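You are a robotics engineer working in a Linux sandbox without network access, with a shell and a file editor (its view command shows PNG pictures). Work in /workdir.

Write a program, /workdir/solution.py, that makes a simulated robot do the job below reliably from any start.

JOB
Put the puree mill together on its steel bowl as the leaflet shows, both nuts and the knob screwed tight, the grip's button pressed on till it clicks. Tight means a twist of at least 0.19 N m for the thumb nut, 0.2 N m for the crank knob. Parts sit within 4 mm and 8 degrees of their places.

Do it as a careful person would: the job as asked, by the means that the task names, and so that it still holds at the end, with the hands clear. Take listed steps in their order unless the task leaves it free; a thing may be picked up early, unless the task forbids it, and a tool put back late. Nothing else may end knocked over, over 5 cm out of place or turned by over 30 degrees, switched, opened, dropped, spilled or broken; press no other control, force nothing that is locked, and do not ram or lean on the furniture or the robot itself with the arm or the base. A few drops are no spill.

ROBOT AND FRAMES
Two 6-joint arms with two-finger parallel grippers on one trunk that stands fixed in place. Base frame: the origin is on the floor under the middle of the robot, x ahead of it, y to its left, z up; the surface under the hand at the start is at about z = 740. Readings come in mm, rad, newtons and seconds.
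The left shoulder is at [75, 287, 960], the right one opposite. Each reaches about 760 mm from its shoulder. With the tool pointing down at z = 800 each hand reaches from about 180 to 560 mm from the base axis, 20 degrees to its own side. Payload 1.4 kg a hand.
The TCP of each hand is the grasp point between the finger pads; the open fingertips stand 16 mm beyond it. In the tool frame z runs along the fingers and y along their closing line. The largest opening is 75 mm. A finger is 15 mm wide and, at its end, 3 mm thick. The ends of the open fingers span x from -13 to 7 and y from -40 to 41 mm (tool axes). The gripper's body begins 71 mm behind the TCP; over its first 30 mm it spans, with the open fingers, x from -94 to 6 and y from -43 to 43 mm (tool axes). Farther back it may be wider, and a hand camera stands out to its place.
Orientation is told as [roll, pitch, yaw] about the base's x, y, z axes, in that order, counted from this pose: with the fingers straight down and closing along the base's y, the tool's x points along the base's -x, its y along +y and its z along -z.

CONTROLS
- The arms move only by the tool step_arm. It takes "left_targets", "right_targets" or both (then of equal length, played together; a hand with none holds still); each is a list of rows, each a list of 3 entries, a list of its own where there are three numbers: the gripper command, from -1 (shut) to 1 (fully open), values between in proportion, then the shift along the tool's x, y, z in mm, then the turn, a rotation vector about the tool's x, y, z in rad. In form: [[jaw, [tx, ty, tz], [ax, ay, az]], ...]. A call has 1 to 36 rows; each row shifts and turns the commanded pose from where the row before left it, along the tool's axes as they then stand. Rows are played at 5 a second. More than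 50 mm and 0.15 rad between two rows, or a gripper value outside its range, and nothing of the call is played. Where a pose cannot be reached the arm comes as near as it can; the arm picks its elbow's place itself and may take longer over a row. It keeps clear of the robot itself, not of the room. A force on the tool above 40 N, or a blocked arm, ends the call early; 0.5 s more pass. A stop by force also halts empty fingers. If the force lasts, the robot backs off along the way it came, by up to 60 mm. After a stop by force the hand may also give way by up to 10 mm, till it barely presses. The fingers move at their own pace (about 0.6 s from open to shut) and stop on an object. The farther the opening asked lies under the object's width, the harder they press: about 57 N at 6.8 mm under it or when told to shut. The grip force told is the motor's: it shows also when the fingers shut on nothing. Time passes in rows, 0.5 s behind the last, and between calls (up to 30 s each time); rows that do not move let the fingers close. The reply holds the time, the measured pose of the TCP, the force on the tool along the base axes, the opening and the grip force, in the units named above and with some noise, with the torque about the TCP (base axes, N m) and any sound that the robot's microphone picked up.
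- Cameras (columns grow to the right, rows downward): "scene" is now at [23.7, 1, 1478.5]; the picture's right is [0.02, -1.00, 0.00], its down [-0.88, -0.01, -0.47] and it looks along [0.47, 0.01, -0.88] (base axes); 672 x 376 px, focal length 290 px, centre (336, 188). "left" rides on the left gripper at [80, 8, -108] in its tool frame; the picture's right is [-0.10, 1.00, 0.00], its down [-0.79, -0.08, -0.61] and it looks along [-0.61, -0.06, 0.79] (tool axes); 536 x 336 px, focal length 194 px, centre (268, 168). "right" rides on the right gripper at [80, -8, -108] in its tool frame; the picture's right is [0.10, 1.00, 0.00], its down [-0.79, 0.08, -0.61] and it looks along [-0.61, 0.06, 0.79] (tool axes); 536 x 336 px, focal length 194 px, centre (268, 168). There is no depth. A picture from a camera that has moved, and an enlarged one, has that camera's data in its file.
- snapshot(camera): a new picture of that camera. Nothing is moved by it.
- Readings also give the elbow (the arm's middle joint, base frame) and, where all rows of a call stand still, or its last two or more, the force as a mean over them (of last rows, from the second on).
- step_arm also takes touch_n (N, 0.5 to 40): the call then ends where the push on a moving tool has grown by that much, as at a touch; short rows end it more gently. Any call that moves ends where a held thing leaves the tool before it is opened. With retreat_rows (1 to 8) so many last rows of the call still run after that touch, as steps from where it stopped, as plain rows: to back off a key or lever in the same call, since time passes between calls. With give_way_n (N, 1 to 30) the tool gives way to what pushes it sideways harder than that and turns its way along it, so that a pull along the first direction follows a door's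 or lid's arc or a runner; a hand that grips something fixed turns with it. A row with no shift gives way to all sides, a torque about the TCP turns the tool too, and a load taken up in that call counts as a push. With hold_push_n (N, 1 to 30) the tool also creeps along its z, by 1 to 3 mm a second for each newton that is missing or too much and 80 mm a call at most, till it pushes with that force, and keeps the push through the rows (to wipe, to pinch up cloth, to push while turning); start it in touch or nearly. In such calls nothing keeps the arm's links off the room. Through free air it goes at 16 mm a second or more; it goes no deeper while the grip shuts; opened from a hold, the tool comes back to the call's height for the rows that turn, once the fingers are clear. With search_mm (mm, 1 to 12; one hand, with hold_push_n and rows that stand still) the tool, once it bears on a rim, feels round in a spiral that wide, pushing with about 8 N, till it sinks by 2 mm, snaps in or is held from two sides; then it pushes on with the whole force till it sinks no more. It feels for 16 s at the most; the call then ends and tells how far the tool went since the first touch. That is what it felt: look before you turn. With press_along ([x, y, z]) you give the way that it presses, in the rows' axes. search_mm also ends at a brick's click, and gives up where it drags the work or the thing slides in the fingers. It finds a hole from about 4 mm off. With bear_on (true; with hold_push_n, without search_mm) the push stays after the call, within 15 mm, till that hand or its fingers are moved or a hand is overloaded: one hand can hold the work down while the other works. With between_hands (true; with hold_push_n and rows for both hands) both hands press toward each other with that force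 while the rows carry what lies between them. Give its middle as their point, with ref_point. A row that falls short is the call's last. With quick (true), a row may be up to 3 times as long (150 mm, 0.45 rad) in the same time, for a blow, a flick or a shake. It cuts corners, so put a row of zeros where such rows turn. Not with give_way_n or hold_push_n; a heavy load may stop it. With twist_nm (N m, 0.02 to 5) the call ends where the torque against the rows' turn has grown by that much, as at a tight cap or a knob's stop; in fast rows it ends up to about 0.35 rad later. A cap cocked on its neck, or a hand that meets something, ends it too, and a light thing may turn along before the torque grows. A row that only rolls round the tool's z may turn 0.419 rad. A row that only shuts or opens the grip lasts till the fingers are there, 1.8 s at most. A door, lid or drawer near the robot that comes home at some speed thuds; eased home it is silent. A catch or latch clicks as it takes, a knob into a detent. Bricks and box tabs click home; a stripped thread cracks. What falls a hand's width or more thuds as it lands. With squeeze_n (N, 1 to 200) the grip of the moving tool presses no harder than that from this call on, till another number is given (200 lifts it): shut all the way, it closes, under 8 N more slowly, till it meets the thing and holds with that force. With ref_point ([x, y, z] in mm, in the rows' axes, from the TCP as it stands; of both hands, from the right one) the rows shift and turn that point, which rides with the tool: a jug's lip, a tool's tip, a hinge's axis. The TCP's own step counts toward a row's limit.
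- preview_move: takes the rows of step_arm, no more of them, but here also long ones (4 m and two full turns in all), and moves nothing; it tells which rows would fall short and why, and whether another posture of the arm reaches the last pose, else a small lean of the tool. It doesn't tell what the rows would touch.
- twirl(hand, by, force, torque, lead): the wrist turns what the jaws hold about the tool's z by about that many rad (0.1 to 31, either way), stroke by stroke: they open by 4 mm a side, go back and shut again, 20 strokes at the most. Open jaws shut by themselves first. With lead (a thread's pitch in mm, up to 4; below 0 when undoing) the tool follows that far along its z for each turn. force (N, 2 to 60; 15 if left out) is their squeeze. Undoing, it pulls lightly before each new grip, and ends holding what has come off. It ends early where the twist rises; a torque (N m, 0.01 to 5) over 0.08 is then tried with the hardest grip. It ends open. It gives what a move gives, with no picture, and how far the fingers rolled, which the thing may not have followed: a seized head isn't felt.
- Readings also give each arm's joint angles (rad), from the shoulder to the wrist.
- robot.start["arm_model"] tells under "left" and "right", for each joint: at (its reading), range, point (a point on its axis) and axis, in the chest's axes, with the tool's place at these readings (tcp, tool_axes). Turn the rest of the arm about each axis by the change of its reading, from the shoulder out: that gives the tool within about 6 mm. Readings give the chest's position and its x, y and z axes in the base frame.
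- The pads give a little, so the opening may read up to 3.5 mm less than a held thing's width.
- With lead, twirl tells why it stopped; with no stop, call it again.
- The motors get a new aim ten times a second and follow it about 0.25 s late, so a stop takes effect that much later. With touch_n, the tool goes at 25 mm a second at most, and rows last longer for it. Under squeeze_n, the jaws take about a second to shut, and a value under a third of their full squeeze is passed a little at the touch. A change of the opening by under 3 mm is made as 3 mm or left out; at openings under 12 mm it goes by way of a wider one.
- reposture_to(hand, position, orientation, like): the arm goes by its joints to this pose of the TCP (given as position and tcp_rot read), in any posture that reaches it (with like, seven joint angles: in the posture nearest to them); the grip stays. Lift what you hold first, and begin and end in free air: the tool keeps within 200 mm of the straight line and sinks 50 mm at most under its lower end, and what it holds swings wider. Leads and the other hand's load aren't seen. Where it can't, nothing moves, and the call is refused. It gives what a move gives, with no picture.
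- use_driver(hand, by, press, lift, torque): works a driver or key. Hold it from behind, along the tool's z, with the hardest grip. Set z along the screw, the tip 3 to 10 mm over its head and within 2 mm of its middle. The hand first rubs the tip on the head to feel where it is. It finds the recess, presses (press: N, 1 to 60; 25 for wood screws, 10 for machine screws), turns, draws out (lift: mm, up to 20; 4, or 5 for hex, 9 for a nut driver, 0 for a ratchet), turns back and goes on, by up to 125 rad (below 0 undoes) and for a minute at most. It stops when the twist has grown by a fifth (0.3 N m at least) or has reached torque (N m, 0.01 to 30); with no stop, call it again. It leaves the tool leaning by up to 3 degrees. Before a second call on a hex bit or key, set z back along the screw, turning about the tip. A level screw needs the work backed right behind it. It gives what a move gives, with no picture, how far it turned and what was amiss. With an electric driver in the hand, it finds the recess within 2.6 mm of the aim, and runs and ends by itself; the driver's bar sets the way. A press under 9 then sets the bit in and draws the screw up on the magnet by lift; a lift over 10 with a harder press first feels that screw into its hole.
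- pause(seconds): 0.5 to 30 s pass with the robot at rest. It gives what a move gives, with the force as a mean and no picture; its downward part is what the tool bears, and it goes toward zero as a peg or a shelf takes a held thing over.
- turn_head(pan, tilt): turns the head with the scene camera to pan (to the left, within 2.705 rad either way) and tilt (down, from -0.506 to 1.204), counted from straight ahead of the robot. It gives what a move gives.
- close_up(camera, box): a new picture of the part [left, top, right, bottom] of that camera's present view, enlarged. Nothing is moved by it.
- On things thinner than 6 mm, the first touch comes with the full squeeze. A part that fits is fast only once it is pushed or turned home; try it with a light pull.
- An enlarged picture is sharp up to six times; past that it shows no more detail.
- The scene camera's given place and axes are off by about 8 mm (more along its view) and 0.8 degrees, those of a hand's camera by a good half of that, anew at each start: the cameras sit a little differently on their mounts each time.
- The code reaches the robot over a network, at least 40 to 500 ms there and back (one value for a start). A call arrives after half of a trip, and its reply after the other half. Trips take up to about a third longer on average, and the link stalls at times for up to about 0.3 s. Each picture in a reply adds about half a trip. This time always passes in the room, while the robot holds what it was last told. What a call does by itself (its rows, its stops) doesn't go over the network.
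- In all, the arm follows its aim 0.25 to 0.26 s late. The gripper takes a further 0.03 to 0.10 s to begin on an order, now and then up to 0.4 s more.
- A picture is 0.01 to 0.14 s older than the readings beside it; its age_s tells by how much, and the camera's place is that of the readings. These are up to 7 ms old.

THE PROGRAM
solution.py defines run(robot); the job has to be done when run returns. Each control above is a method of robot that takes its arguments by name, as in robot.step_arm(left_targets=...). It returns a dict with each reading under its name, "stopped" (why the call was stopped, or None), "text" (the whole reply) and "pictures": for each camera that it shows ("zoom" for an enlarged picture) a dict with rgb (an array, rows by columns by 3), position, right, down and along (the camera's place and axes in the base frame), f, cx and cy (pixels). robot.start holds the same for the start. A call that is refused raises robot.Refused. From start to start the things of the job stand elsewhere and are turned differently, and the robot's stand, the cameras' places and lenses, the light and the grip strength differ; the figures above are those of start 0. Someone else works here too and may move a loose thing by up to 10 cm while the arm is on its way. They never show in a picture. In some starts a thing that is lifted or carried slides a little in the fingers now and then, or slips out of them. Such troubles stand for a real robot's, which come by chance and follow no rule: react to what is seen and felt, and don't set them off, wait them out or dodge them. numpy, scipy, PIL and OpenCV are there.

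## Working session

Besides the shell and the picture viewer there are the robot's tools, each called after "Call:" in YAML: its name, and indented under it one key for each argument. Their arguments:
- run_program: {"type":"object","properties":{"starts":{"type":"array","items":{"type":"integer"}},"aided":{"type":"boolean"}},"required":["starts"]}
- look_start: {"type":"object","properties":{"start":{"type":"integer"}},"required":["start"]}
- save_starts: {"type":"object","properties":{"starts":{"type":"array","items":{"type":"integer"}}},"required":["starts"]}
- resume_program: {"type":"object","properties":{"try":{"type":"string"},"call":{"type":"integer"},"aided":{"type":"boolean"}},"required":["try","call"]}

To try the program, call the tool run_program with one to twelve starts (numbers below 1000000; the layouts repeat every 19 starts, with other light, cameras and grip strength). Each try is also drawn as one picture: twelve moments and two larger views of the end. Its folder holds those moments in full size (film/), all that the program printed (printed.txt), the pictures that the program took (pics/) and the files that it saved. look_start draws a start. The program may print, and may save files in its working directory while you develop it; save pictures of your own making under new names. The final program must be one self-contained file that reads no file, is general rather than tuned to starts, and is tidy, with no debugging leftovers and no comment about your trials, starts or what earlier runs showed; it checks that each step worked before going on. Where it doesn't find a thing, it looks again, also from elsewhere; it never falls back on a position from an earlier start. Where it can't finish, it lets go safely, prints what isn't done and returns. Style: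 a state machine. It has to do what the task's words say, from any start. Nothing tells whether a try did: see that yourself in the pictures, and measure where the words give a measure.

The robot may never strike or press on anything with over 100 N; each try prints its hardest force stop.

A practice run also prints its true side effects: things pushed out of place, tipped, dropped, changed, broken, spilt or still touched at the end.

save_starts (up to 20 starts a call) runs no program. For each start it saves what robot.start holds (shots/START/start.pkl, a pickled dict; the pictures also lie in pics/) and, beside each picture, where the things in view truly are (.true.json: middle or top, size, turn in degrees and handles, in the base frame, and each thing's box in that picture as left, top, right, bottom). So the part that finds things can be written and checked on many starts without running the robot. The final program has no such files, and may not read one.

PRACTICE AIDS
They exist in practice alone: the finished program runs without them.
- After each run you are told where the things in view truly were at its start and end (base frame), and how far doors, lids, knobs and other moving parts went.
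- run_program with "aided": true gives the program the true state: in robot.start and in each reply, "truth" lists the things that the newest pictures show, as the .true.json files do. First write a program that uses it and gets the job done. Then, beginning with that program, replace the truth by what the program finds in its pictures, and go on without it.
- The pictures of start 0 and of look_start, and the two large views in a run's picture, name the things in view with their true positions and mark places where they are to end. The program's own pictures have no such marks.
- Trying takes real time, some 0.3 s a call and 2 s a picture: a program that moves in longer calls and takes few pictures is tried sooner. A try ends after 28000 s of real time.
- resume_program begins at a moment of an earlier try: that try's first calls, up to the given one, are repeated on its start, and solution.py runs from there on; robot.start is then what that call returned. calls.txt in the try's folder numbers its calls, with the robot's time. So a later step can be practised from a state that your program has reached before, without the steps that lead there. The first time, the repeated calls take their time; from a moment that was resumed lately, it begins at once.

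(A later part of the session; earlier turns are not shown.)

```bash
cd /workdir; ls; wc -l src/*.py dev/*.py; cat src/10*.py src/20*.py
```

```text
dev
lay.py
layouts.txt
m.png
m0.png
m1.png
mont.py
pics
runs
shots
solution.py
src
start0
   128 src/10_geometry.py
   146 src/20_table.py
   126 src/30_shapes.py
   287 src/35_parts.py
   149 src/40_fit.py
   107 src/45_census.py
   280 src/50_arm.py
   302 src/60_bench.py
   230 src/70_plan.py
   190 src/80_skills.py
   274 src/90_machine.py
    38 dev/base.py
     8 dev/calls.py
    12 dev/ed.py
     8 dev/fitview.py
    91 dev/harness.py
     8 dev/hist.py
    18 dev/kicks.py
    41 dev/lib.py
  2219 dev/mill.py
    55 dev/mock.py
     9 dev/pics.py
    12 dev/prep.py
    14 dev/sag.py
    15 dev/t1.py
    20 dev/why.py
    14 dev/xp.py
  4801 total
"""Assembles the puree mill on its bowl.

The scene camera maps the table's speckle; each picture of a hand camera is
matched to that map, which tells where the hand truly is.  Parts are located by
fitting the edges of their shapes to the pictures.  Lengths are in mm, angles
in rad, and poses are 4 x 4 matrices in the frame of the table map.
"""
import collections
import enum
import functools
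import itertools

import cv2
import numpy as np
from scipy import ndimage
from scipy.optimize import least_squares
from scipy.spatial.distance import cdist
from scipy.spatial.transform import Rotation

TABLE_Z = 740.0
UP = np.array([0.0, 0.0, 1.0])
DEG = np.pi / 180
TOOL_DOWN = np.diag([-1.0, 1.0, -1.0])
FULL_OPENING = 75.0
SIDES = {"left": 1, "right": -1}


class Setback(Exception):
    """A step did not work out; the state machine decides how to go on."""


# ---------------------------------------------------------------- geometry

def frame(rotation=np.eye(3), position=(0, 0, 0)):
    pose = np.eye(4)
    pose[:3, :3] = rotation
    pose[:3, 3] = position
    return pose


def turn(rotvec):
    return cv2.Rodrigues(np.asarray(rotvec, float))[0]


def rotvec_of(rotation):
    return Rotation.from_matrix(rotation).as_rotvec()


def inverse(pose):
    return frame(pose[:3, :3].T, -pose[:3, :3].T @ pose[:3, 3])


def apply(pose, points):
    return np.asarray(points, float) @ pose[:3, :3].T + pose[:3, 3]


def upright(x, y, z=TABLE_Z, yaw=0.0):
    return frame(turn(UP * yaw), (x, y, z))


def spun(yaw):
    return frame(turn(UP * yaw))


def on_table(pose):
    return pose[2, 3] < TABLE_Z + 40


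def tool_pose(position, yaw=0.0, lean=0.0):
    """Fingers down, the camera looking toward yaw; lean swings the fingers that way."""
    return frame(turn(UP * yaw) @ turn([0, -lean, 0]) @ TOOL_DOWN, position)


def shifted(pose, shift):
    return frame(pose[:3, :3], pose[:3, 3] + shift)


def backed(tool, distance):
    """The tool's pose drawn back along its fingers."""
    return shifted(tool, -distance * tool[:3, 2])


def nudged(pose, change):
    """The pose shifted by change[:3] and turned about its own origin by change[3:]."""
    return frame(turn(change[3:]) @ pose[:3, :3], pose[:3, 3] + change[:3])


def change_between(start, end):
    return np.r_[end[:3, 3] - start[:3, 3], rotvec_of(end[:3, :3] @ start[:3, :3].T)]


def yaw_of(pose):
    return np.arctan2(pose[1, 0] - pose[0, 1], pose[0, 0] + pose[1, 1])


def tilt_of(pose):
    return np.arccos(np.clip(pose[2, 2], -1, 1))


def bearing(vector):
    return np.arctan2(vector[1], vector[0])


def heading(angle):
    return np.array([np.cos(angle), np.sin(angle), 0.0])


def wrapped(angle, period=2 * np.pi):
    return (angle + period / 2) % period - period / 2


def norm(vectors):
    return np.linalg.norm(vectors, axis=-1)


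def unit(vectors):
    return vectors / np.maximum(norm(vectors), 1e-9)[..., None]


def blurred(image, sigma):
    return cv2.GaussianBlur(image, (0, 0), sigma)


def peak_offset(before, at, after):
    """Where a parabola through three samples peaks, counted from the middle one."""
    return 0.5 * (before - after) / np.minimum(before - 2 * at + after, -1e-9)


# ---------------------------------------------------------------- pictures and the table map

class View:
    """A picture with its camera's pose and lens."""

    def __init__(self, picture, pose=None):
        self.rgb = np.asarray(picture["rgb"], np.uint8)
        self.f = picture["f"]
        self.centre = np.array([picture["cx"], picture["cy"]]) - 0.5
        self.size = np.array(self.rgb.shape[1::-1])
        axes = np.column_stack([picture["right"], picture["down"], picture["along"]])
        self.told_pose = frame(Rotation.from_matrix(axes).as_matrix(), picture["position"])
        self.pose = self.told_pose if pose is None else pose
        self.matched = None
        self.edge_cache = {}

    def smooth(self):
        return blurred(self.rgb.astype(np.float32), 0.7)

    def edge_maps(self, step, border):
        """The strength of edges in each of eight directions, in cells of step pixels and with an empty border."""
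        if (step, border) not in self.edge_cache:
            small = cv2.resize(self.smooth, None, fx=1 / step, fy=1 / step, interpolation=cv2.INTER_AREA)
            across, down = (cv2.Sobel(small, cv2.CV_32F, *order) / 8 for order in ((1, 0), (0, 1)))
            slopes = [norm(across * float(np.cos(angle)) + down * float(np.sin(angle))) for angle in np.arange(8) * np.pi / 8]
            self.edge_cache[step, border] = [
                np.pad(edge_strength(np.maximum(slopes[i] - slopes[i - 4], 0), small.mean(axis=2)), border) for i in range(8)]
        return self.edge_cache[step, border]

    def project(self, points, pose=None):
        local = apply(inverse(self.pose if pose is None else pose), points)
        return self.centre + self.f * local[..., :2] / np.maximum(local[..., 2:], 1.0)

    def rays(self, pixels, pose=None):
        flat = (np.asarray(pixels, float) - self.centre) / self.f
        rotation = (self.pose if pose is None else pose)[:3, :3]
        return flat @ rotation[:, :2].T + rotation[:, 2]

    def on_level(self, pixels, z=TABLE_Z, pose=None):
        eye = (self.pose if pose is None else pose)[:3, 3]
        rays = self.rays(pixels, pose)
        return eye + rays * (z - eye[2]) / rays[..., 2:]

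    def shows(self, pixels, border=0):
        return np.all((pixels >= border) & (pixels <= self.size - 1 - border), axis=-1)

    def from_above(self, corner, shape, z=TABLE_Z):
        """The picture laid on a level, 1 mm a cell (rows along x), and the cells it covers."""
        back = inverse(self.pose)
        lens = np.array([[self.f, 0, self.centre[0]], [0, self.f, self.centre[1]], [0, 0, 1]])
        warp = lens @ np.column_stack([back[:3, 1], back[:3, 0], apply(back, [*corner, z])])
        flags = cv2.INTER_LINEAR | cv2.WARP_INVERSE_MAP
        size = (int(shape[1]), int(shape[0]))
        covered = cv2.warpPerspective(np.full(self.rgb.shape[:2], 255, np.uint8), warp, size, flags=flags)
        depth = warp[2, 0] * np.arange(size[0]) + warp[2, 1] * np.arange(size[1])[:, None] + warp[2, 2]
        return cv2.warpPerspective(self.rgb, warp, size, flags=flags), (covered == 255) & (depth > 0)


def edge_strength(slope, brightness):
    """From 0 for grain to 1 for a clear edge."""
    ratio = (slope / (2.0 + 0.03 * brightness)) ** 2
    return ratio / (1 + ratio)


def log_colours(rgb, sigma=1.0):
    return np.log(blurred(rgb.astype(np.float32), sigma) + 4)


def greenness(logs):
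    return logs[..., 1] - 0.5 * (logs[..., 0] + logs[..., 2])


def speckle(rgb, covered):
    """The fine grain of the green table top at even contrast, and where it is seen."""
    logs = log_colours(rgb)
    grey = logs.mean(axis=2)
    bare = covered & (greenness(logs) > 0.07) & (np.abs(grey - blurred(grey, 2.3)) < 0.09)
    bare = cv2.erode(bare.astype(np.float32), np.ones((5, 5), np.uint8))

    def local_mean(values, sigma):
        return blurred(values * bare, sigma) / np.maximum(blurred(bare, sigma), 1e-3)

    grain = grey - local_mean(grey, 3.5)
    return np.clip(grain / np.sqrt(local_mean(grain ** 2, 8) + 1e-6), -2.5, 2.5) * bare, bare


class TableMap:
    """The table top seen from above; it locates any camera that sees enough of it."""

    CORNER = np.array([0, -900])
    SHAPE = np.array([1000, 1800])

    def __init__(self, views):
        grain, count = np.zeros((2, *self.SHAPE), np.float32)
        for view in views:
            part, bare = speckle(*view.from_above(self.CORNER, self.SHAPE))
            grain += part
            count += bare
        self.grain = grain / np.maximum(count, 1)
        self.bare = count > 0

    def matches(self, view, reach, half, spacing):
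        """Pixels of the view and the table points that they show, sought within reach."""
        eye = view.pose[:3, 3]
        span = np.clip(2.2 * (eye[2] - TABLE_Z), 200, 480)
        border = half + reach
        low = np.maximum(eye[:2] - span - self.CORNER, border).astype(int)
        high = np.minimum(eye[:2] + span - self.CORNER, self.SHAPE - border - 1).astype(int)
        grain, bare = speckle(*view.from_above(self.CORNER + low, high - low))
        filled = cv2.blur(bare, (2 * half + 1, 2 * half + 1))
        seen, true = [], []
        for row, col in itertools.product(*(range(half, n - half, spacing) for n in grain.shape)):
            if filled[row, col] < 0.75:
                continue
            r, c = low + (row, col)
            score = cv2.matchTemplate(self.grain[r - border:r + border + 1, c - border:c + border + 1],
                                      grain[row - half:row + half + 1, col - half:col + half + 1], cv2.TM_CCORR)
            i, j = np.unravel_index(score.argmax(), score.shape)
            if 0 < min(i, j) and max(i, j) < 2 * reach and score[i, j] > 0.22 * (2 * half + 1) ** 2:
                offset = (i + peak_offset(*score[i - 1:i + 2, j]), j + peak_offset(*score[i, j - 1:j + 2]))
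                seen.append([*(self.CORNER + (r, c)), TABLE_Z])
                true.append([*(self.CORNER + (r, c) + offset - reach), TABLE_Z])
        return view.project(np.reshape(seen, (-1, 3))), np.reshape(true, (-1, 3))

    def locate(self, view, reach):
        """Corrects view.pose; returns the matched pixels and points, or None with the pose kept."""
        guess = view.pose
        spacing = int(np.clip((guess[2, 3] - TABLE_Z) / 12, 8, 20))
        for stage in range(3):
            pixels, points = self.matches(view, 4, 14, spacing) if stage else self.matches(view, reach, 18, spacing + 8)
            if len(points) < 10:
                break
            warp, agree = cv2.findHomography(view.on_level(pixels)[:, :2], points[:, :2], cv2.RANSAC, 0.9 if stage else 2)
            if warp is None or agree.sum() < 10:
                break
            pixels, points = pixels[agree.ravel() > 0], points[agree.ravel() > 0]
            fit = least_squares(lambda x: (view.project(points, nudged(view.pose, x)) - pixels).ravel(),
                                np.zeros(6), loss="soft_l1", f_scale=0.3, x_scale=[1, 1, 1, .005, .005, .005])
            view.pose = nudged(view.pose, fit.x)
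            if stage and agree.sum() >= 25 and agree.mean() > 0.5 and norm(fit.x[:3]) < 1.5:
                return pixels, points
        view.pose = guess
        return None
```

```bash
cd /workdir; cat src/30*.py src/35*.py
```

```text
# ---------------------------------------------------------------- shapes

class Outline:
    """Signed distance to a flat polygon, looked up in a grid."""

    MARGIN = 12.0

    def __init__(self, polygon, holes=()):
        polygon = np.array(polygon, float)
        self.low = polygon.min(axis=0) - self.MARGIN
        self.high = polygon.max(axis=0) + self.MARGIN
        self.cell = max(0.2, np.max(self.high - self.low) / 1200)
        inside = np.zeros(np.ceil((self.high - self.low) / self.cell).astype(int)[::-1] + 1, np.uint8)
        for points, value in [(polygon, 1)] + [(hole, 0) for hole in holes]:
            corners = np.round((np.array(points) - self.low) / self.cell * 16).astype(np.int32)
            cv2.fillPoly(inside, [corners], value, shift=4)
        self.grid = self.cell * (cv2.distanceTransform(1 - inside, cv2.DIST_L2, 5)
                                 - cv2.distanceTransform(inside, cv2.DIST_L2, 5) + inside)

    def distance(self, points):
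        near = np.clip(points, self.low, self.high)
        cells = np.round((near - self.low) / self.cell).astype(int)
        return self.grid[cells[:, 1], cells[:, 0]] + norm(points - near)


def ring_points(radius, centre=(0, 0), count=48, start=0.0, end=2 * np.pi):
    angles = np.linspace(start, end, count + 1)
    return np.column_stack([np.cos(angles), np.sin(angles)]) * radius + centre


def rectangle(x0, x1, y0, y1, rounding=0.0):
    corners = [(x1 - rounding, y1 - rounding), (x0 + rounding, y1 - rounding),
               (x0 + rounding, y0 + rounding), (x1 - rounding, y0 + rounding)]
    points = np.vstack([ring_points(rounding, corner, 5 if rounding else 0, i * np.pi / 2, (i + 1) * np.pi / 2)
                        for i, corner in enumerate(corners)])
    return np.vstack([points, points[:1]])


class Shape:
    """A rigid thing as solids, which hide and collide, and as the edges that pictures show of it."""

    def __init__(self):
        self.solids, self.cones = [], []
        self.points, self.tangents = np.zeros((2, 0, 3))

    def lathe(self, profile, centre=(0, 0)):
        """A solid turned about an upright axis; the profile is a list of (radius, height)."""
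        outline = Outline([(r or -3.0, z) for r, z in profile])
        self.solids.append(lambda p: outline.distance(np.column_stack([norm(p[:, :2] - centre), p[:, 2]])))
        return self

    def prism(self, polygon, low, high, holes=(), axes=(0, 1, 2)):
        outline = Outline(polygon, holes)

        def distance(points):
            flat = outline.distance(points[:, axes[:2]])
            along = np.maximum(low - points[:, axes[2]], points[:, axes[2]] - high)
            return np.where((flat > 0) & (along > 0), np.hypot(flat, along), np.maximum(flat, along))

        self.solids.append(distance)
        return self

    def edge(self, line, z=None, spacing=None):
        """An edge along a list of points, which are (x, y) if the level z is given."""
        line = np.array(line, float)
        if z is not None:
            line = np.column_stack([line, np.broadcast_to(z, len(line))])
        lengths = np.r_[0, np.cumsum(norm(np.diff(line, axis=0)))]
        spacing = spacing or np.clip(lengths[-1] / 100, 0.5, 2.0)
        marks = np.arange(spacing / 2, lengths[-1], spacing)
        points = np.column_stack([np.interp(marks, lengths, values) for values in line.T])
        tangents = unit(np.diff(line, axis=0))[np.searchsorted(lengths, marks) - 1]
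        self.points, self.tangents = np.vstack([self.points, points]), np.vstack([self.tangents, tangents])
        return self

    def rings(self, *rings, centre=(0, 0)):
        for radius, z in rings:
            self.edge(ring_points(radius, centre, 180), z)
        return self

    def flank(self, *profile, centre=(0, 0)):
        """A turned surface whose contour shows as an edge."""
        self.cones += [(np.array(centre, float), *a, *b) for a, b in zip(profile, profile[1:])]
        return self

    def reach(self):
        return norm(self.points).max()

    def distance(self, points):
        return np.min([solid(points) for solid in self.solids], axis=0)

    def edges_from(self, eye):
        points, tangents = [self.points], [self.tangents]
        for centre, r0, z0, r1, z1 in self.cones:
            offset = eye[:2] - centre
            cosine = (r0 + (r1 - r0) * (eye[2] - z0) / (z1 - z0)) / norm(offset)
            count = int(np.clip(abs(z1 - z0) / 0.5, 1, 40))
            share = (np.arange(count)[:, None] + 0.5) / count
            for side in (-1, 1) if abs(cosine) < 0.95 else ():
                outward = heading(bearing(offset) + side * np.arccos(cosine))
                start, end = (np.r_[centre, z] + r * outward for r, z in ((r0, z0), (r1, z1)))
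                points.append(start + share * (end - start))
                tangents.append(np.tile(unit(end - start), (count, 1)))
        return np.vstack(points), np.vstack(tangents)


def clearance(points, bodies):
    """Distance from each point to the nearest of the (shape, pose) bodies."""
    return np.min([shape.distance(apply(inverse(pose), points)) for shape, pose in bodies], axis=0)


def in_sight(points, eye, bodies, swell=-0.1):
    """Which points no body hides from the eye, if the bodies were thicker by swell."""
    rays, ranges = unit(eye - points), np.minimum(norm(eye - points) - 25, 400)
    travelled = np.full(len(points), 0.7)
    seen = np.ones(len(points), bool)
    active = np.arange(len(points))
    while len(active):
        room = clearance(points[active] + rays[active] * travelled[active, None], bodies)
        seen[active[room < swell]] = False
        travelled[active] += np.maximum(room, 0.6)
        active = active[(room >= swell) & (travelled[active] < ranges[active])]
    return seen


# ---------------------------------------------------------------- the mill's parts

STUD_X, PIN_X, REST_HEIGHT = 86.0, 50.0, 14.0
ALL_ROUND = np.arange(24) * 15 * DEG


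def bowl_shape():
    shape = Shape().lathe([(0, 0), (63, 0), (66, 5), (66, 74), (63, 74), (63, 9), (59, 5), (0, 5)])
    return shape.rings((66, 74), (63, 74), (66, 5), (63, 0), (59, 5)).flank((66, 5), (66, 74))


def hopper_shape():
    shape = Shape().lathe([(47.8, 0), (59, 0), (61.6, 14.1), (67.1, 14.1), (67.1, 16.3), (62, 16.3), (72, 66),
                           (68.35, 66), (56.9, 3.1), (47.8, 3.1)])
    shape.rings((72, 66), (68.35, 66), (47.8, 3.1), (56.9, 3.1), (67.1, 14.1), (67.1, 16.3), (59, 0))
    for side in (1, -1):
        stud = (side * STUD_X, 0)
        shape.prism(side * rectangle(70, 100.6, -14.8, 14.8), 59, 65)
        shape.edge(side * np.array([(73, 14.8), (100.6, 14.8), (100.6, -14.8), (73, -14.8)]), 65)
        shape.lathe([(0, 65), (2.7, 65), (2.7, 84), (0, 84)], stud)
        shape.flank((2.7, 66), (2.7, 83.5), centre=stud).rings((2.25, 84), centre=stud)
    return shape.flank((62, 16.3), (72, 66))


def disc_shape():
    shape = Shape().lathe([(0, 0), (56, 0), (56, 3), (6.1, 3), (6.1, 31), (4, 35), (0, 35)])
    return shape.rings((56, 3), (56, 0), (4, 35)).flank((6.1, 3), (6.1, 31), (4, 35))


def paddle_shape():
    sweep, square = 330 * DEG, rectangle(-3.85, 3.85, -3.85, 3.85)

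    def rise(angles):
        return 1.4 + 24.6 * (angles / sweep) ** 2

    def blade(points):
        angles, radii = np.arctan2(points[:, 1], points[:, 0]) % (2 * np.pi), norm(points[:, :2])
        return np.max([radii - 53, np.abs(points[:, 2] + 0.8 - rise(angles)) - 0.8,
                       radii * np.minimum(angles - sweep, 2 * np.pi - angles)], axis=0)

    shape = Shape().lathe([(6.5, 0), (11, 0), (11, 37.8), (5.9, 37.8), (5.9, 71.5), (2.6, 71.5), (2.6, 95.9),
                           (0, 95.9), (0, 34), (6.5, 34)]).prism(square, 71.5, 82.8)
    shape.solids.append(blade)
    shape.rings((11, 37.8), (5.9, 37.8), (2.25, 95.9)).edge(square, 82.8).edge(square, 71.5)
    shape.flank((11, 26), (11, 37.8)).flank((5.9, 37.8), (5.9, 71.5)).flank((2.7, 83), (2.7, 95))
    for corner in square[:4]:
        shape.edge([(*corner, 71.5), (*corner, 82.8)])
    for angle in (0, sweep):
        shape.edge([18 * heading(angle)[:2], 53 * heading(angle)[:2]], rise(angle))
    return shape.edge(ring_points(53, count=180, end=sweep), rise(np.linspace(0, sweep, 181)))


def spring_shape():
    shape = Shape().lathe([(7.5, 0), (9.1, 0), (9.1, 13.2), (7.5, 13.2)])
    return shape.rings((9.2, 13.0), (7.4, 13.0), (9.2, 1.2)).flank((9.2, 1.2), (9.2, 13.0))


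def collar_shape():
    shape = Shape().lathe([(6.6, 0), (13, 0), (13, 6), (7.4, 6), (6.6, 5.2)])
    return shape.rings((13, 6), (13, 0), (6.6, 5.2), (6.6, 0.8)).flank((13, 0), (13, 6))


def nut_shape(radius):
    shape = Shape().lathe([(3.25, 0), (8, 0), (8, 4), (radius, 4), (radius, 14), (3.25, 14)])
    return shape.rings((radius, 14), (radius, 4), (3.25, 14)).flank((radius, 4), (radius, 14))


def bar_shape():
    outline = rectangle(-100, 100, -13, 13)
    holes = [ring_points(3.75, (STUD_X, 0)), ring_points(3.75, (-STUD_X, 0)), ring_points(6.45)]
    shape = Shape().prism(outline, 0, 6, holes)
    for line in (outline, *holes):
        shape.edge(line, 6).edge(line, 0)
    return shape


def rest_shape():
    shape = Shape().prism(rectangle(-50, 50, -6, 6), 0, 8)
    for x in (-50, 50):
        outline = rectangle(x - 5, x + 5, -24, 24)
        shape.prism(outline, 0, REST_HEIGHT).edge(outline, REST_HEIGHT)
    return shape


def crank_shape():
    outline, square, pin = rectangle(-11.5, 61, -11, 11, 7.7), rectangle(-4.15, 4.15, -4.15, 4.15), (PIN_X, 0)
    shape = Shape().prism(outline, 0, 12, [square]).edge(outline, 12).edge(outline, 0).edge(square, 12)
    shape.lathe([(0, 12), (3.95, 12), (3.95, 46.3), (2.75, 46.3), (2.75, 54.4), (0, 54.4)], pin)
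    shape.flank((3.95, 12), (3.95, 46.3), centre=pin).flank((2.75, 46.3), (2.75, 53.4), centre=pin)
    return shape.rings((3.95, 12), (3.5, 46.3), (2.2, 54.4), centre=pin)


def grip_shape():
    barrel = [(9.7, 0), (11.9, 9), (11.9, 25), (9.7, 34)]
    return Shape().lathe([(5.35, 0), *barrel, (5.35, 34)]).rings((9.7, 34), (9.7, 0), (5.35, 34)).flank(*barrel)


def button_shape():
    profile = [(8.45, 0), (8.45, 11), (5, 14)]
    return Shape().lathe([(3, 0), *profile, (0, 14), (0, 9), (3, 9)]).rings(*profile).flank(*profile)


def leaflet_shape():
    shape = Shape().prism([(-120, 0), (0, 265), (120, 0)], -210, 210, axes=(0, 2, 1))
    for foot in (-120, 120):
        shape.edge([(0, -210, 266), (foot, -210, 1), (foot, 210, 1), (0, 210, 266)], spacing=4)
    return shape


class Thing:
    """A thing on the table.

    period is the turn about its axis after which it looks the same, or 0 if it is round.  It shows its colour
    between the heights given as face; upright steel only mirrors the table.
    """

    def __init__(self, name, shape, colour, period=0.0, face=(0, np.inf)):
        self.name, self.shape, self.colour, self.period = name, shape, colour, period
        self.radius, self.height = norm(shape.points[:, :2]).max(), shape.points[:, 2].max()
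        self.face = shape.points[(shape.points[:, 2] >= face[0]) & (shape.points[:, 2] <= face[1])]
        self.pose = None
        self.mounted = False

    @property
    def body(self):
        return self.shape, self.pose

    def points(self, pose=None):
        return apply(self.pose if pose is None else pose, self.shape.points[::4])

    def balls(self, pose):
        return np.pad(self.points(pose), ((0, 0), (0, 1)), constant_values=self.radius / 12)

    def matches(self, fit):
        return fit.seen > 50 and fit.score > (0.3 if self.colour == "steel" else 0.38)


class Part(Thing):
    """A part of the mill, with its row of STACK and of HANDLING."""

    def __init__(self, name, *looks, **more):
        super().__init__(name, *looks, **more)
        self.host, self.place, self.hover, self.entry, self.catch = STACK[name]
        self.width, self.span, self.tip_z, self.weight = HANDLING[name]
        self.threaded = name.endswith(("nut", "knob"))
        self.missed_at = None

    @property
    def perched(self):
        """Whether it lies on the mill without being home."""
        return not self.mounted and self.pose is not None and not on_table(self.pose)

    def grasps(self, lean):
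        """Poses of the tool, in the part's frame, in which the fingers can close on it."""
        tip = np.array([PIN_X * (self.name == "crank"), 0, self.tip_z + 6 * abs(np.sin(lean))])
        if self.name == "bar":
            return [pinch(tip + (x, 0, 0), yaw, lean) for x in (-24, 24) for yaw in (0, np.pi)]
        if self.name in ("bowl", "hopper"):
            radius, top, slant = (64.5, 74, 0.0) if self.name == "bowl" else (70.2, 66, 10.5 * DEG)
            depth = top - self.tip_z
            pad_middle = 0.4 * depth * (np.tan(39 * DEG - lean) - np.tan(lean))
            rim = frame(turn([slant, 0, 0]), (0, -radius, top))
            sides = [rim @ pinch(-pad_middle * heading(yaw) - depth * UP, yaw, lean) for yaw in (0, np.pi)]
            return [spun(yaw) @ grasp for yaw in ALL_ROUND for grasp in sides
                    if self.name == "bowl" or abs(np.cos(yaw)) > 0.6]
        return [pinch(tip + 6 * np.sin(lean) * heading(yaw), yaw, lean) for yaw in ALL_ROUND]

    def approach(self, tool):
        """The pose from which the open fingers go straight in to a grasp."""
        return backed(tool, (self.height - self.tip_z + 14) / -tool[2, 2])


def pinch(point, yaw, lean):
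    """The tool's pose with its fingertips at the point."""
    return backed(tool_pose(point, yaw, lean), TIP_Z)


# The parts in the leaflet's order: what each sits on and where, and three heights above that place: at which it
# is lined up, at which it starts to go on, and at which a thread or a snap catches it.
STACK = {
    "bowl": (None, (0, 0, 0), 20, 0, 0),
    "hopper": ("bowl", (0, 0, 60), 35, 14, 0),
    "disc": ("hopper", (0, 0, 3.1), 85, 20, 0),
    "paddle": ("disc", (0, 0, 3), 85, 32, 0),
    "spring": ("paddle", (0, 0, 37.8), 74, 46, 0),
    "collar": ("paddle", (0, 0, 52.8), 59, 31, 0),
    "bar": ("hopper", (0, 0, 66), 50, 19, 0),
    "left nut": ("hopper", (STUD_X, 0, 72), 27, 12, 5.6),
    "right nut": ("hopper", (-STUD_X, 0, 72), 27, 12, 5.6),
    "crank": ("paddle", (0, 0, 71.5), 39, 24.4, 0),
    "knob": ("paddle", (0, 0, 83.5), 27, 12.4, 6.0),
    "grip": ("crank", (PIN_X, 0, 12), 56, 42.4, 0),
    "button": ("crank", (PIN_X, 0, 46.3), 22, 8, 3.0),
}

# The width between the fingers, the opening to take it with, how far down the fingertips go, and its weight in N.
HANDLING = {
    "bowl": (5.5, 27, 44, 4.0),
    "hopper": (4.5, 26, 43, 1.6),
    "disc": (12, 28, 12, 0.7),
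    "paddle": (12, 28, 46, 0.7),
    "spring": (18, 34, 3, 0),
    "collar": (25.5, 42, 1.3, 0),
    "bar": (26, 42, 1, 0.2),
    "left nut": (26, 42, 4, 0.3),
    "right nut": (26, 42, 4, 0.3),
    "crank": (8, 25, 22, 0.5),
    "knob": (30, 45, 4, 0),
    "grip": (24, 40, 8, 0),
    "button": (17, 33, 3, 0),
}


def make_things():
    """All that is on the table, the easiest to find first."""
    things = [Thing("leaflet", leaflet_shape(), "white", np.pi),
              Part("hopper", hopper_shape(), "white", np.pi),
              Part("bar", bar_shape(), "red", np.pi),
              Thing("rest", rest_shape(), "wood", np.pi),
              Part("bowl", bowl_shape(), "steel", face=(70, 80)),
              Part("disc", disc_shape(), "steel"),
              Part("paddle", paddle_shape(), "steel", 2 * np.pi, face=(0, 27)),
              Part("crank", crank_shape(), "steel", 2 * np.pi, face=(0, 13)),
              Part("left nut", nut_shape(13), "brass"),
              Part("right nut", nut_shape(13), "brass"),
              Part("knob", nut_shape(15), "black"),
              Part("collar", collar_shape(), "black"),
              Part("grip", grip_shape(), "wood"),
              Part("button", button_shape(), "red"),
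              Part("spring", spring_shape(), "steel")]
    return {thing.name: thing for thing in things}


# ---------------------------------------------------------------- the gripper

TIP_Z = 16.0
FINGER_LEVELS = [-70, -52, -46, -32, -24, -18, -11.3, -4, TIP_Z]
FINGER_BACKS = [-96, -96, -80, -53, -42.5, -36, -29.3, -22.35, -6.2]
FINGER_DEPTHS = [33, 33, 30, 16.3, 12.8, 10.3, 7.5, 6.1, 2.4]


def finger_shape():
    """One finger, its pad in the plane y = 0."""

    def distance(points):
        x, y, z = points.T
        return np.max([x - 6, 0.75 * (np.interp(z, FINGER_LEVELS, FINGER_BACKS) - x), -y,
                       0.9 * (y - np.interp(z, FINGER_LEVELS, FINGER_DEPTHS)), z - TIP_Z, -70 - z], axis=0)

    shape = Shape().edge([(6, 2.6, 15), (6, 7.5, -11.3), (6, 10.3, -18), (6, 16.3, -32)], spacing=0.7)
    shape.edge([(5.6, 0.4, 15.6), (5.6, 2.2, 15.6)], spacing=0.25)
    shape.edge([(4.5, 0, 16), (-6.2, 0.08, 16), (-22.35, 0.2, -4), (-42.5, 1.9, -24)], spacing=0.9)
    shape.solids.append(distance)
    return shape


FINGER = finger_shape()
PALM = Shape().prism(rectangle(-96, 6, -46, 46), -88, -59).lathe([(0, -200), (29, -200), (29, -88), (0, -88)], (-44, 0))


def trunk_shape():
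    plate = rectangle(-20, 163, -435, 435)
    shape = Shape().prism(plate, TABLE_Z, 858).edge(plate, 858, spacing=10)
    for side in SIDES.values():
        shape.lathe([(0, 858), (50, 858), (50, 1000), (0, 1000)], (60, 300 * side))
    return shape


TRUNK = trunk_shape(), np.eye(4)


def fingers_at(opening):
    return [(FINGER, frame(np.diag([1, side, 1]), (0, side * opening / 2, 0))) for side in (1, -1)]


@functools.lru_cache(maxsize=None)
def hand_balls(opening):
    """The hand with its camera as rows of x, y, z and radius in the tool's frame."""
    balls = [(x, y, -74, 17) for x in (-82, -57, -32, -7) for y in (-32, -11, 11, 32)]
    balls += [(-44, 0, z, 36) for z in (-110, -140, -170)] + [(x, 0, -119, 14) for x in (10, 35, 60)] + [(88, 0, -119, 22)]
    for z in (16, 12, 7, 1, -5, -12, -20, -28, -36, -44, -52, -64):
        back, depth = np.interp(z, FINGER_LEVELS, FINGER_BACKS), np.interp(z, FINGER_LEVELS, FINGER_DEPTHS)
        balls += [(x, side * (opening / 2 + y), z, (TIP_Z - z) / 16)
                  for x in np.linspace(back, 6, int((6 - back) / 11) + 2) for y in (0, depth) for side in (1, -1)]
    return np.array(balls, float)
```

```bash
cd /workdir; cat src/50*.py
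```

```text
# ---------------------------------------------------------------- the arms

class Kinematics:
    """Closed-form joint angles of an arm, from the model that the robot gives."""

    STIFFNESS = np.array([80, 80, 80, 11.5, 15, 10]) * 1e3

    def __init__(self, model, chest):
        points, axes = np.array(model["point"]) + chest, np.array(model["axis"])
        tool = frame(np.array(model["tool_axes"]).T, np.array(model["tcp"]) + chest)
        self.limits = np.array(model["range"])[[0, 1, 3, 4, 5, 6]]
        self.base = points[0] * (1, 1, 0)
        wrist = points[6] + axes[6] * ((points[5] - points[6]) @ axes[6])
        self.wrist_in_tool = apply(inverse(tool), wrist)
        outward = np.cross(axes[1], UP)
        chain = [complex((p - self.base) @ outward, p[2]) for p in (points[1], points[3], points[4], wrist)]
        self.shoulder = chain[0]
        self.lengths = np.abs(np.diff(chain))
        self.signs = np.sign([axes[0, 2], -1, -1, -1, axes[5] @ outward, axes[6] @ tool[:3, 2]])
        self.zero = np.zeros(6)
        self.zero = np.array(model["at"])[[0, 1, 3, 4, 5, 6]] - self.solve(tool)[0]

    def solve(self, pose):
        """Joint angles, points on the joints' axes and those axes; None where the arm is too short."""
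        wrist = apply(pose, self.wrist_in_tool)
        azimuth = bearing(wrist - self.base)
        outward, across = heading(azimuth), heading(azimuth + np.pi / 2)
        along = pose[:3, 2]
        pitch = np.arctan2(along @ outward, -along[2]) - np.pi / 2
        upper, fore, neck = self.lengths
        knuckle = complex((wrist - self.base) @ outward, wrist[2]) - neck * np.exp(1j * pitch)
        line = knuckle - self.shoulder
        cosine = (abs(line) ** 2 + upper ** 2 - fore ** 2) / (2 * abs(line) * upper)
        if abs(cosine) >= 1:
            return None
        raised = np.angle(line) + np.arccos(cosine)
        elbow = self.shoulder + upper * np.exp(1j * raised)
        slope = np.angle(knuckle - elbow)
        swing_axis = unit(np.cross(along, across))
        roll = np.arctan2(-pose[:3, 1] @ swing_axis, pose[:3, 0] @ swing_axis)
        angles = [azimuth, raised, slope - raised, pitch - slope, np.arcsin(along @ across), wrapped(roll + np.pi)]
        points = [self.base + outward * p.real + UP * p.imag for p in (self.shoulder, elbow, knuckle)]
        return (self.zero + self.signs * angles, np.array([self.base, *points, wrist, wrist]),
                np.array([UP, across, across, across, swing_axis, along]))

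    def joint_axes(self, pose):
        """Points on the joints' axes and those axes, at the pose or as near to it as the arm gets."""
        while (solved := self.solve(pose)) is None:
            pose = shifted(pose, 0.05 * (self.base + (300, 0, 900) - pose[:3, 3]))
        return solved[1:]

    def give(self, pose, point, load):
        """The change of the pose as the soft joints bend under a load that pulls down at the point."""
        points, axes = self.joint_axes(pose)
        bends = -load * np.cross(axes, point - points)[:, 2] / self.STIFFNESS
        return bends @ np.hstack([np.cross(axes, pose[:3, 3] - points), axes])

    def roll(self, pose):
        """How far the hand is turned from looking straight away from the shoulder."""
        return wrapped(yaw_of(pose[:3, :3] @ TOOL_DOWN) - bearing(pose[:3, 3] - self.base))

    def to_polar(self, pose):
        """The pose as numbers that can be blended without winding the wrist up."""
        offset, level = pose[:3, 3] - self.base, pose[:3, :3] @ TOOL_DOWN
        return np.r_[norm(offset[:2]), bearing(offset), offset[2], self.roll(pose), rotvec_of(turn(-UP * yaw_of(level)) @ level)]

    def from_polar(self, polar):
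        radius, azimuth, z, roll, *tilt = polar
        return frame(turn(UP * (azimuth + roll)) @ turn(tilt) @ TOOL_DOWN, self.base + radius * heading(azimuth) + z * UP)

    def sweep(self, start, end):
        """Poses about 20 mm apart on an arc round the shoulder."""
        first, last = self.to_polar(start), self.to_polar(end)
        count = int(norm((last - first) * (1, max(first[0], last[0]), 1, 120, 120, 120, 0)) / 20) + 1
        return [self.from_polar(polar) for polar in np.linspace(first, last, count + 1)[1:]]

    def balls(self, pose):
        """The wrist and the forearm as rows of x, y, z and radius."""
        solved = self.solve(pose)
        if solved is None:
            return np.array([[*apply(pose, self.wrist_in_tool), 90]])
        (_, _, elbow, knuckle, wrist, _), axes = solved[1:]
        outward = axes[4] * np.sign(axes[4] @ (np.cross(axes[1], UP) + UP))
        centres = [*np.linspace(elbow, knuckle, 6), wrist, wrist + 55 * outward]
        return np.column_stack([centres, np.full(len(centres), 45)])

    def slack(self, pose):
        """How far the joints stay from their limits at this pose; below 0 it is out of reach."""
        solved = self.solve(pose)
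        if solved is None:
            return -1.0
        stretch = self.lengths[:2].sum() - norm(solved[1][3] - solved[1][1])
        return min(np.min(solved[0] - self.limits[:, 0]), np.min(self.limits[:, 1] - solved[0]), (stretch - 6) / 60)


class PoseError:
    """Learns how the hand's true pose differs from the pose that its motors read."""

    NOISE = np.array([1.0, 1.0, 1.0, 0.004, 0.004, 0.004])

    def __init__(self, kinematics):
        self.kinematics = kinematics
        self.samples = []
        self.weights = None

    def basis(self, read):
        """Columns: the change of pose that each likely cause would bring, at its likely size."""
        points, axes = self.kinematics.joint_axes(read)
        none, columns = np.zeros(3), []
        for sweep, axis in zip(np.cross(axes, read[:3, 3] - points), axes):
            columns += [0.015 * np.r_[sweep, axis], 0.04 * np.r_[none, axis], 3e-5 * sweep[2] * np.r_[sweep, axis]]
        for axis in (*np.eye(3), *read[:3, :3].T, axes[1], np.cross(axes[1], UP), axes[4]):
            columns += [np.r_[4 * axis, none], np.r_[none, 0.004 * axis]]
        for axis in axes[3:5]:
            columns.append(np.r_[2 * np.cross(axis, read[:3, 0]), none])
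        return np.array(columns).T

    def learn(self, read, true):
        self.samples = [s for s in self.samples if self.nearness(s[0], read) < 0.95]
        self.samples.append((read, self.basis(read), change_between(read, true)))
        rows = np.vstack([basis / self.NOISE[:, None] for _, basis, _ in self.samples])
        values = np.concatenate([error / self.NOISE for _, _, error in self.samples])
        self.weights = np.linalg.solve(rows.T @ rows + np.eye(rows.shape[1]), rows.T @ values)

    @staticmethod
    def nearness(one, other):
        change = change_between(one, other)
        return np.exp(-(norm(change[:3]) / 200) ** 2 - (norm(change[3:]) / 1.0) ** 2)

    def at(self, read):
        if not self.samples:
            return np.zeros(6)
        last, basis, error = self.samples[-1]
        return self.basis(read) @ self.weights + self.nearness(last, read) * (error - basis @ self.weights)

    def true_pose(self, read):
        return nudged(read, self.at(read))

    def read_pose(self, true):
        read = true
        for _ in range(3):
            read = nudged(true, -self.at(read))
        return read


def tremble(row):
    return heading(1.5 * row) + 1.3 * np.sin(1.5 * row + 1) * UP


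class Arm:
    """One arm with its gripper and camera, moved by true poses."""

    def __init__(self, robot, side):
        self.robot, self.side = robot, side
        self.reply = robot.start
        self.kinematics = Kinematics(robot.start["arm_model"][side], robot.start["chest position"])
        self.error = PoseError(self.kinematics)
        self.command = self.read
        self.opening = FULL_OPENING
        self.sag = np.zeros(6)
        self.held = self.hold = self.brace = None
        self.load = 0.0
        self.mount = inverse(self.read) @ View(robot.start["pictures"][side]).told_pose

    def reading(self, name):
        return np.array(self.reply[f"{self.side}_{name}"])

    @property
    def read(self):
        rotation = Rotation.from_euler("xyz", self.reading("tcp_rot")).as_matrix()
        return frame(rotation @ TOOL_DOWN, self.reading("position"))

    @property
    def pose(self):
        return self.error.true_pose(self.read)

    @property
    def bodies(self):
        pose = self.pose
        return [(PALM, pose)] + [(shape, pose @ place) for shape, place in fingers_at(self.reading("gripper_width"))]

    def balls(self, pose, opening):
        hand = hand_balls(int(np.ceil(opening)))
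        return np.vstack([np.column_stack([apply(pose, hand[:, :3]), hand[:, 3]]), self.kinematics.balls(pose)])

    def loaded_balls(self, pose):
        balls = [self.balls(pose, max(self.opening, self.reading("gripper_width")))]
        if self.held:
            balls.append(self.held.balls(pose @ self.hold))
        return np.vstack(balls)

    def droop(self, pose):
        return self.kinematics.give(pose, (pose @ self.hold)[:3, 3], self.load) if self.load else np.zeros(6)

    def slack(self, pose):
        return self.kinematics.slack(nudged(pose, -self.error.at(pose) - self.droop(pose)))

    def within_reach(self, pose):
        """The pose, drawn in and leant toward the shoulder as far as it has to be."""
        inward = unit((self.kinematics.base - pose[:3, 3]) * (1, 1, 0))
        poses = (nudged(pose, steps * np.r_[8 * inward, 2 * DEG * np.cross(UP, inward)]) for steps in range(25))
        return next((nearer for nearer in poses if self.slack(nearer) > 0.05), pose)

    def command_for(self, pose):
        return nudged(self.error.read_pose(pose), -self.sag - self.droop(pose))

    def rows_through(self, commands, pace, spin=0.13):
        """Rows that lead the commanded pose through the given ones, and the pose after each row."""
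        rows, poses, last = [], [], self.command
        jaw = float(np.clip(2 * self.opening / FULL_OPENING - 1, -1, 1))
        for command in commands:
            change = change_between(last, command)
            count = int(max(1, np.ceil(norm(change[:3]) / pace), np.ceil(norm(change[3:]) / spin)))
            for _ in range(count):
                back = last[:3, :3].T
                rows.append([jaw, (back @ change[:3] / count).tolist(), (back @ change[3:] / count).tolist()])
                last = nudged(last, change / count)
                poses.append(last)
        return rows, poses

    def play(self, commands, pace=40.0, spin=0.13, **options):
        """Leads the commanded pose through the given ones; returns whether a twist that was asked for stopped it."""
        rows, poses = self.rows_through(commands, pace, spin)
        for first in range(0, len(rows), 36):
            self.reply = self.robot.step_arm(**{f"{self.side}_targets": rows[first:first + 36]}, **options)
            self.command = poses[first:first + 36][-1]
            stopped = self.reply["stopped"]
            if stopped or "out of reach" in self.reply["text"]:
                self.command = self.read
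                if not (stopped and "twist_nm" in options):
                    raise Setback(f"the {self.side} arm stopped: {stopped or 'out of reach'}")
                return True
        return False

    def set_jaws(self, opening):
        self.opening = opening
        self.play([self.command])

    def grips(self, width):
        return abs(self.reading("gripper_width") + 1 - width) < 2.5 and self.reading("gripper_force") > 8

    def move(self, *poses, **options):
        return self.play([self.command_for(pose) for pose in poses], **options)

    def shake_to(self, *poses, **options):
        """Ends a move with a fading tremble, which frees the joints from their friction."""
        commands = [self.command_for(pose) for pose in poses]
        self.play(commands + [shifted(commands[-1], (4 - row / 4) * tremble(row)) for row in range(17)], **options)
        news = change_between(self.command, self.read) - self.droop(self.read) - self.sag
        self.sag = self.sag + news * np.interp(norm(news[:3]), (2.5, 7), (0.55, 0.9))

    def look(self, table):
        """A picture from the hand; where it shows enough table, the hand's true pose is learnt."""
        view = View(self.robot.snapshot(camera=self.side)["pictures"][self.side], self.pose @ self.mount)
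        view.matched = (self.error.samples and table.locate(view, 14)) or table.locate(view, 60)
        if view.matched:
            self.error.learn(self.read, view.pose @ inverse(self.mount))
        return view

    def find_fingers(self, wide):
        """Corrects the camera's place on the hand by where it sees the fingers."""
        fingers = fingers_at(self.reading("gripper_width"))
        rough = Fit(fingers, wide.pose @ inverse(self.mount), [wide], (7, 5, 8, 0, 0, 0))
        tips = np.vstack([apply(rough.pose @ place, shape.points[shape.points[:, 2] > -15]) for shape, place in fingers])
        fine = Fit(fingers, rough.pose, [close_up(self.robot, self.side, wide, tips), wide], (2, 2, 2, 0.003, 0.003, 0.003))
        trace("fingers", self.side, change_between(self.mount, inverse(fine.pose) @ wide.pose), fine.score)
        if fine.score > 0.6:
            self.mount = inverse(fine.pose) @ wide.pose


def close_up(robot, camera, wide, points, border=6.0):
    """An enlarged picture of the part of a wide view that holds the points."""
    pixels = wide.project(points)
    low, high = pixels.min(axis=0) - border, pixels.max(axis=0) + border
    size = np.ceil(wide.size * np.clip(np.max((high - low) / wide.size), 1 / 6, 0.9))
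    corner = np.clip(np.round((low + high - size) / 2), 0, wide.size - size)
    box = [int(v) for v in (*corner, *(corner + size))]
    return View(robot.close_up(camera=camera, box=box)["pictures"]["zoom"], wide.pose)
```

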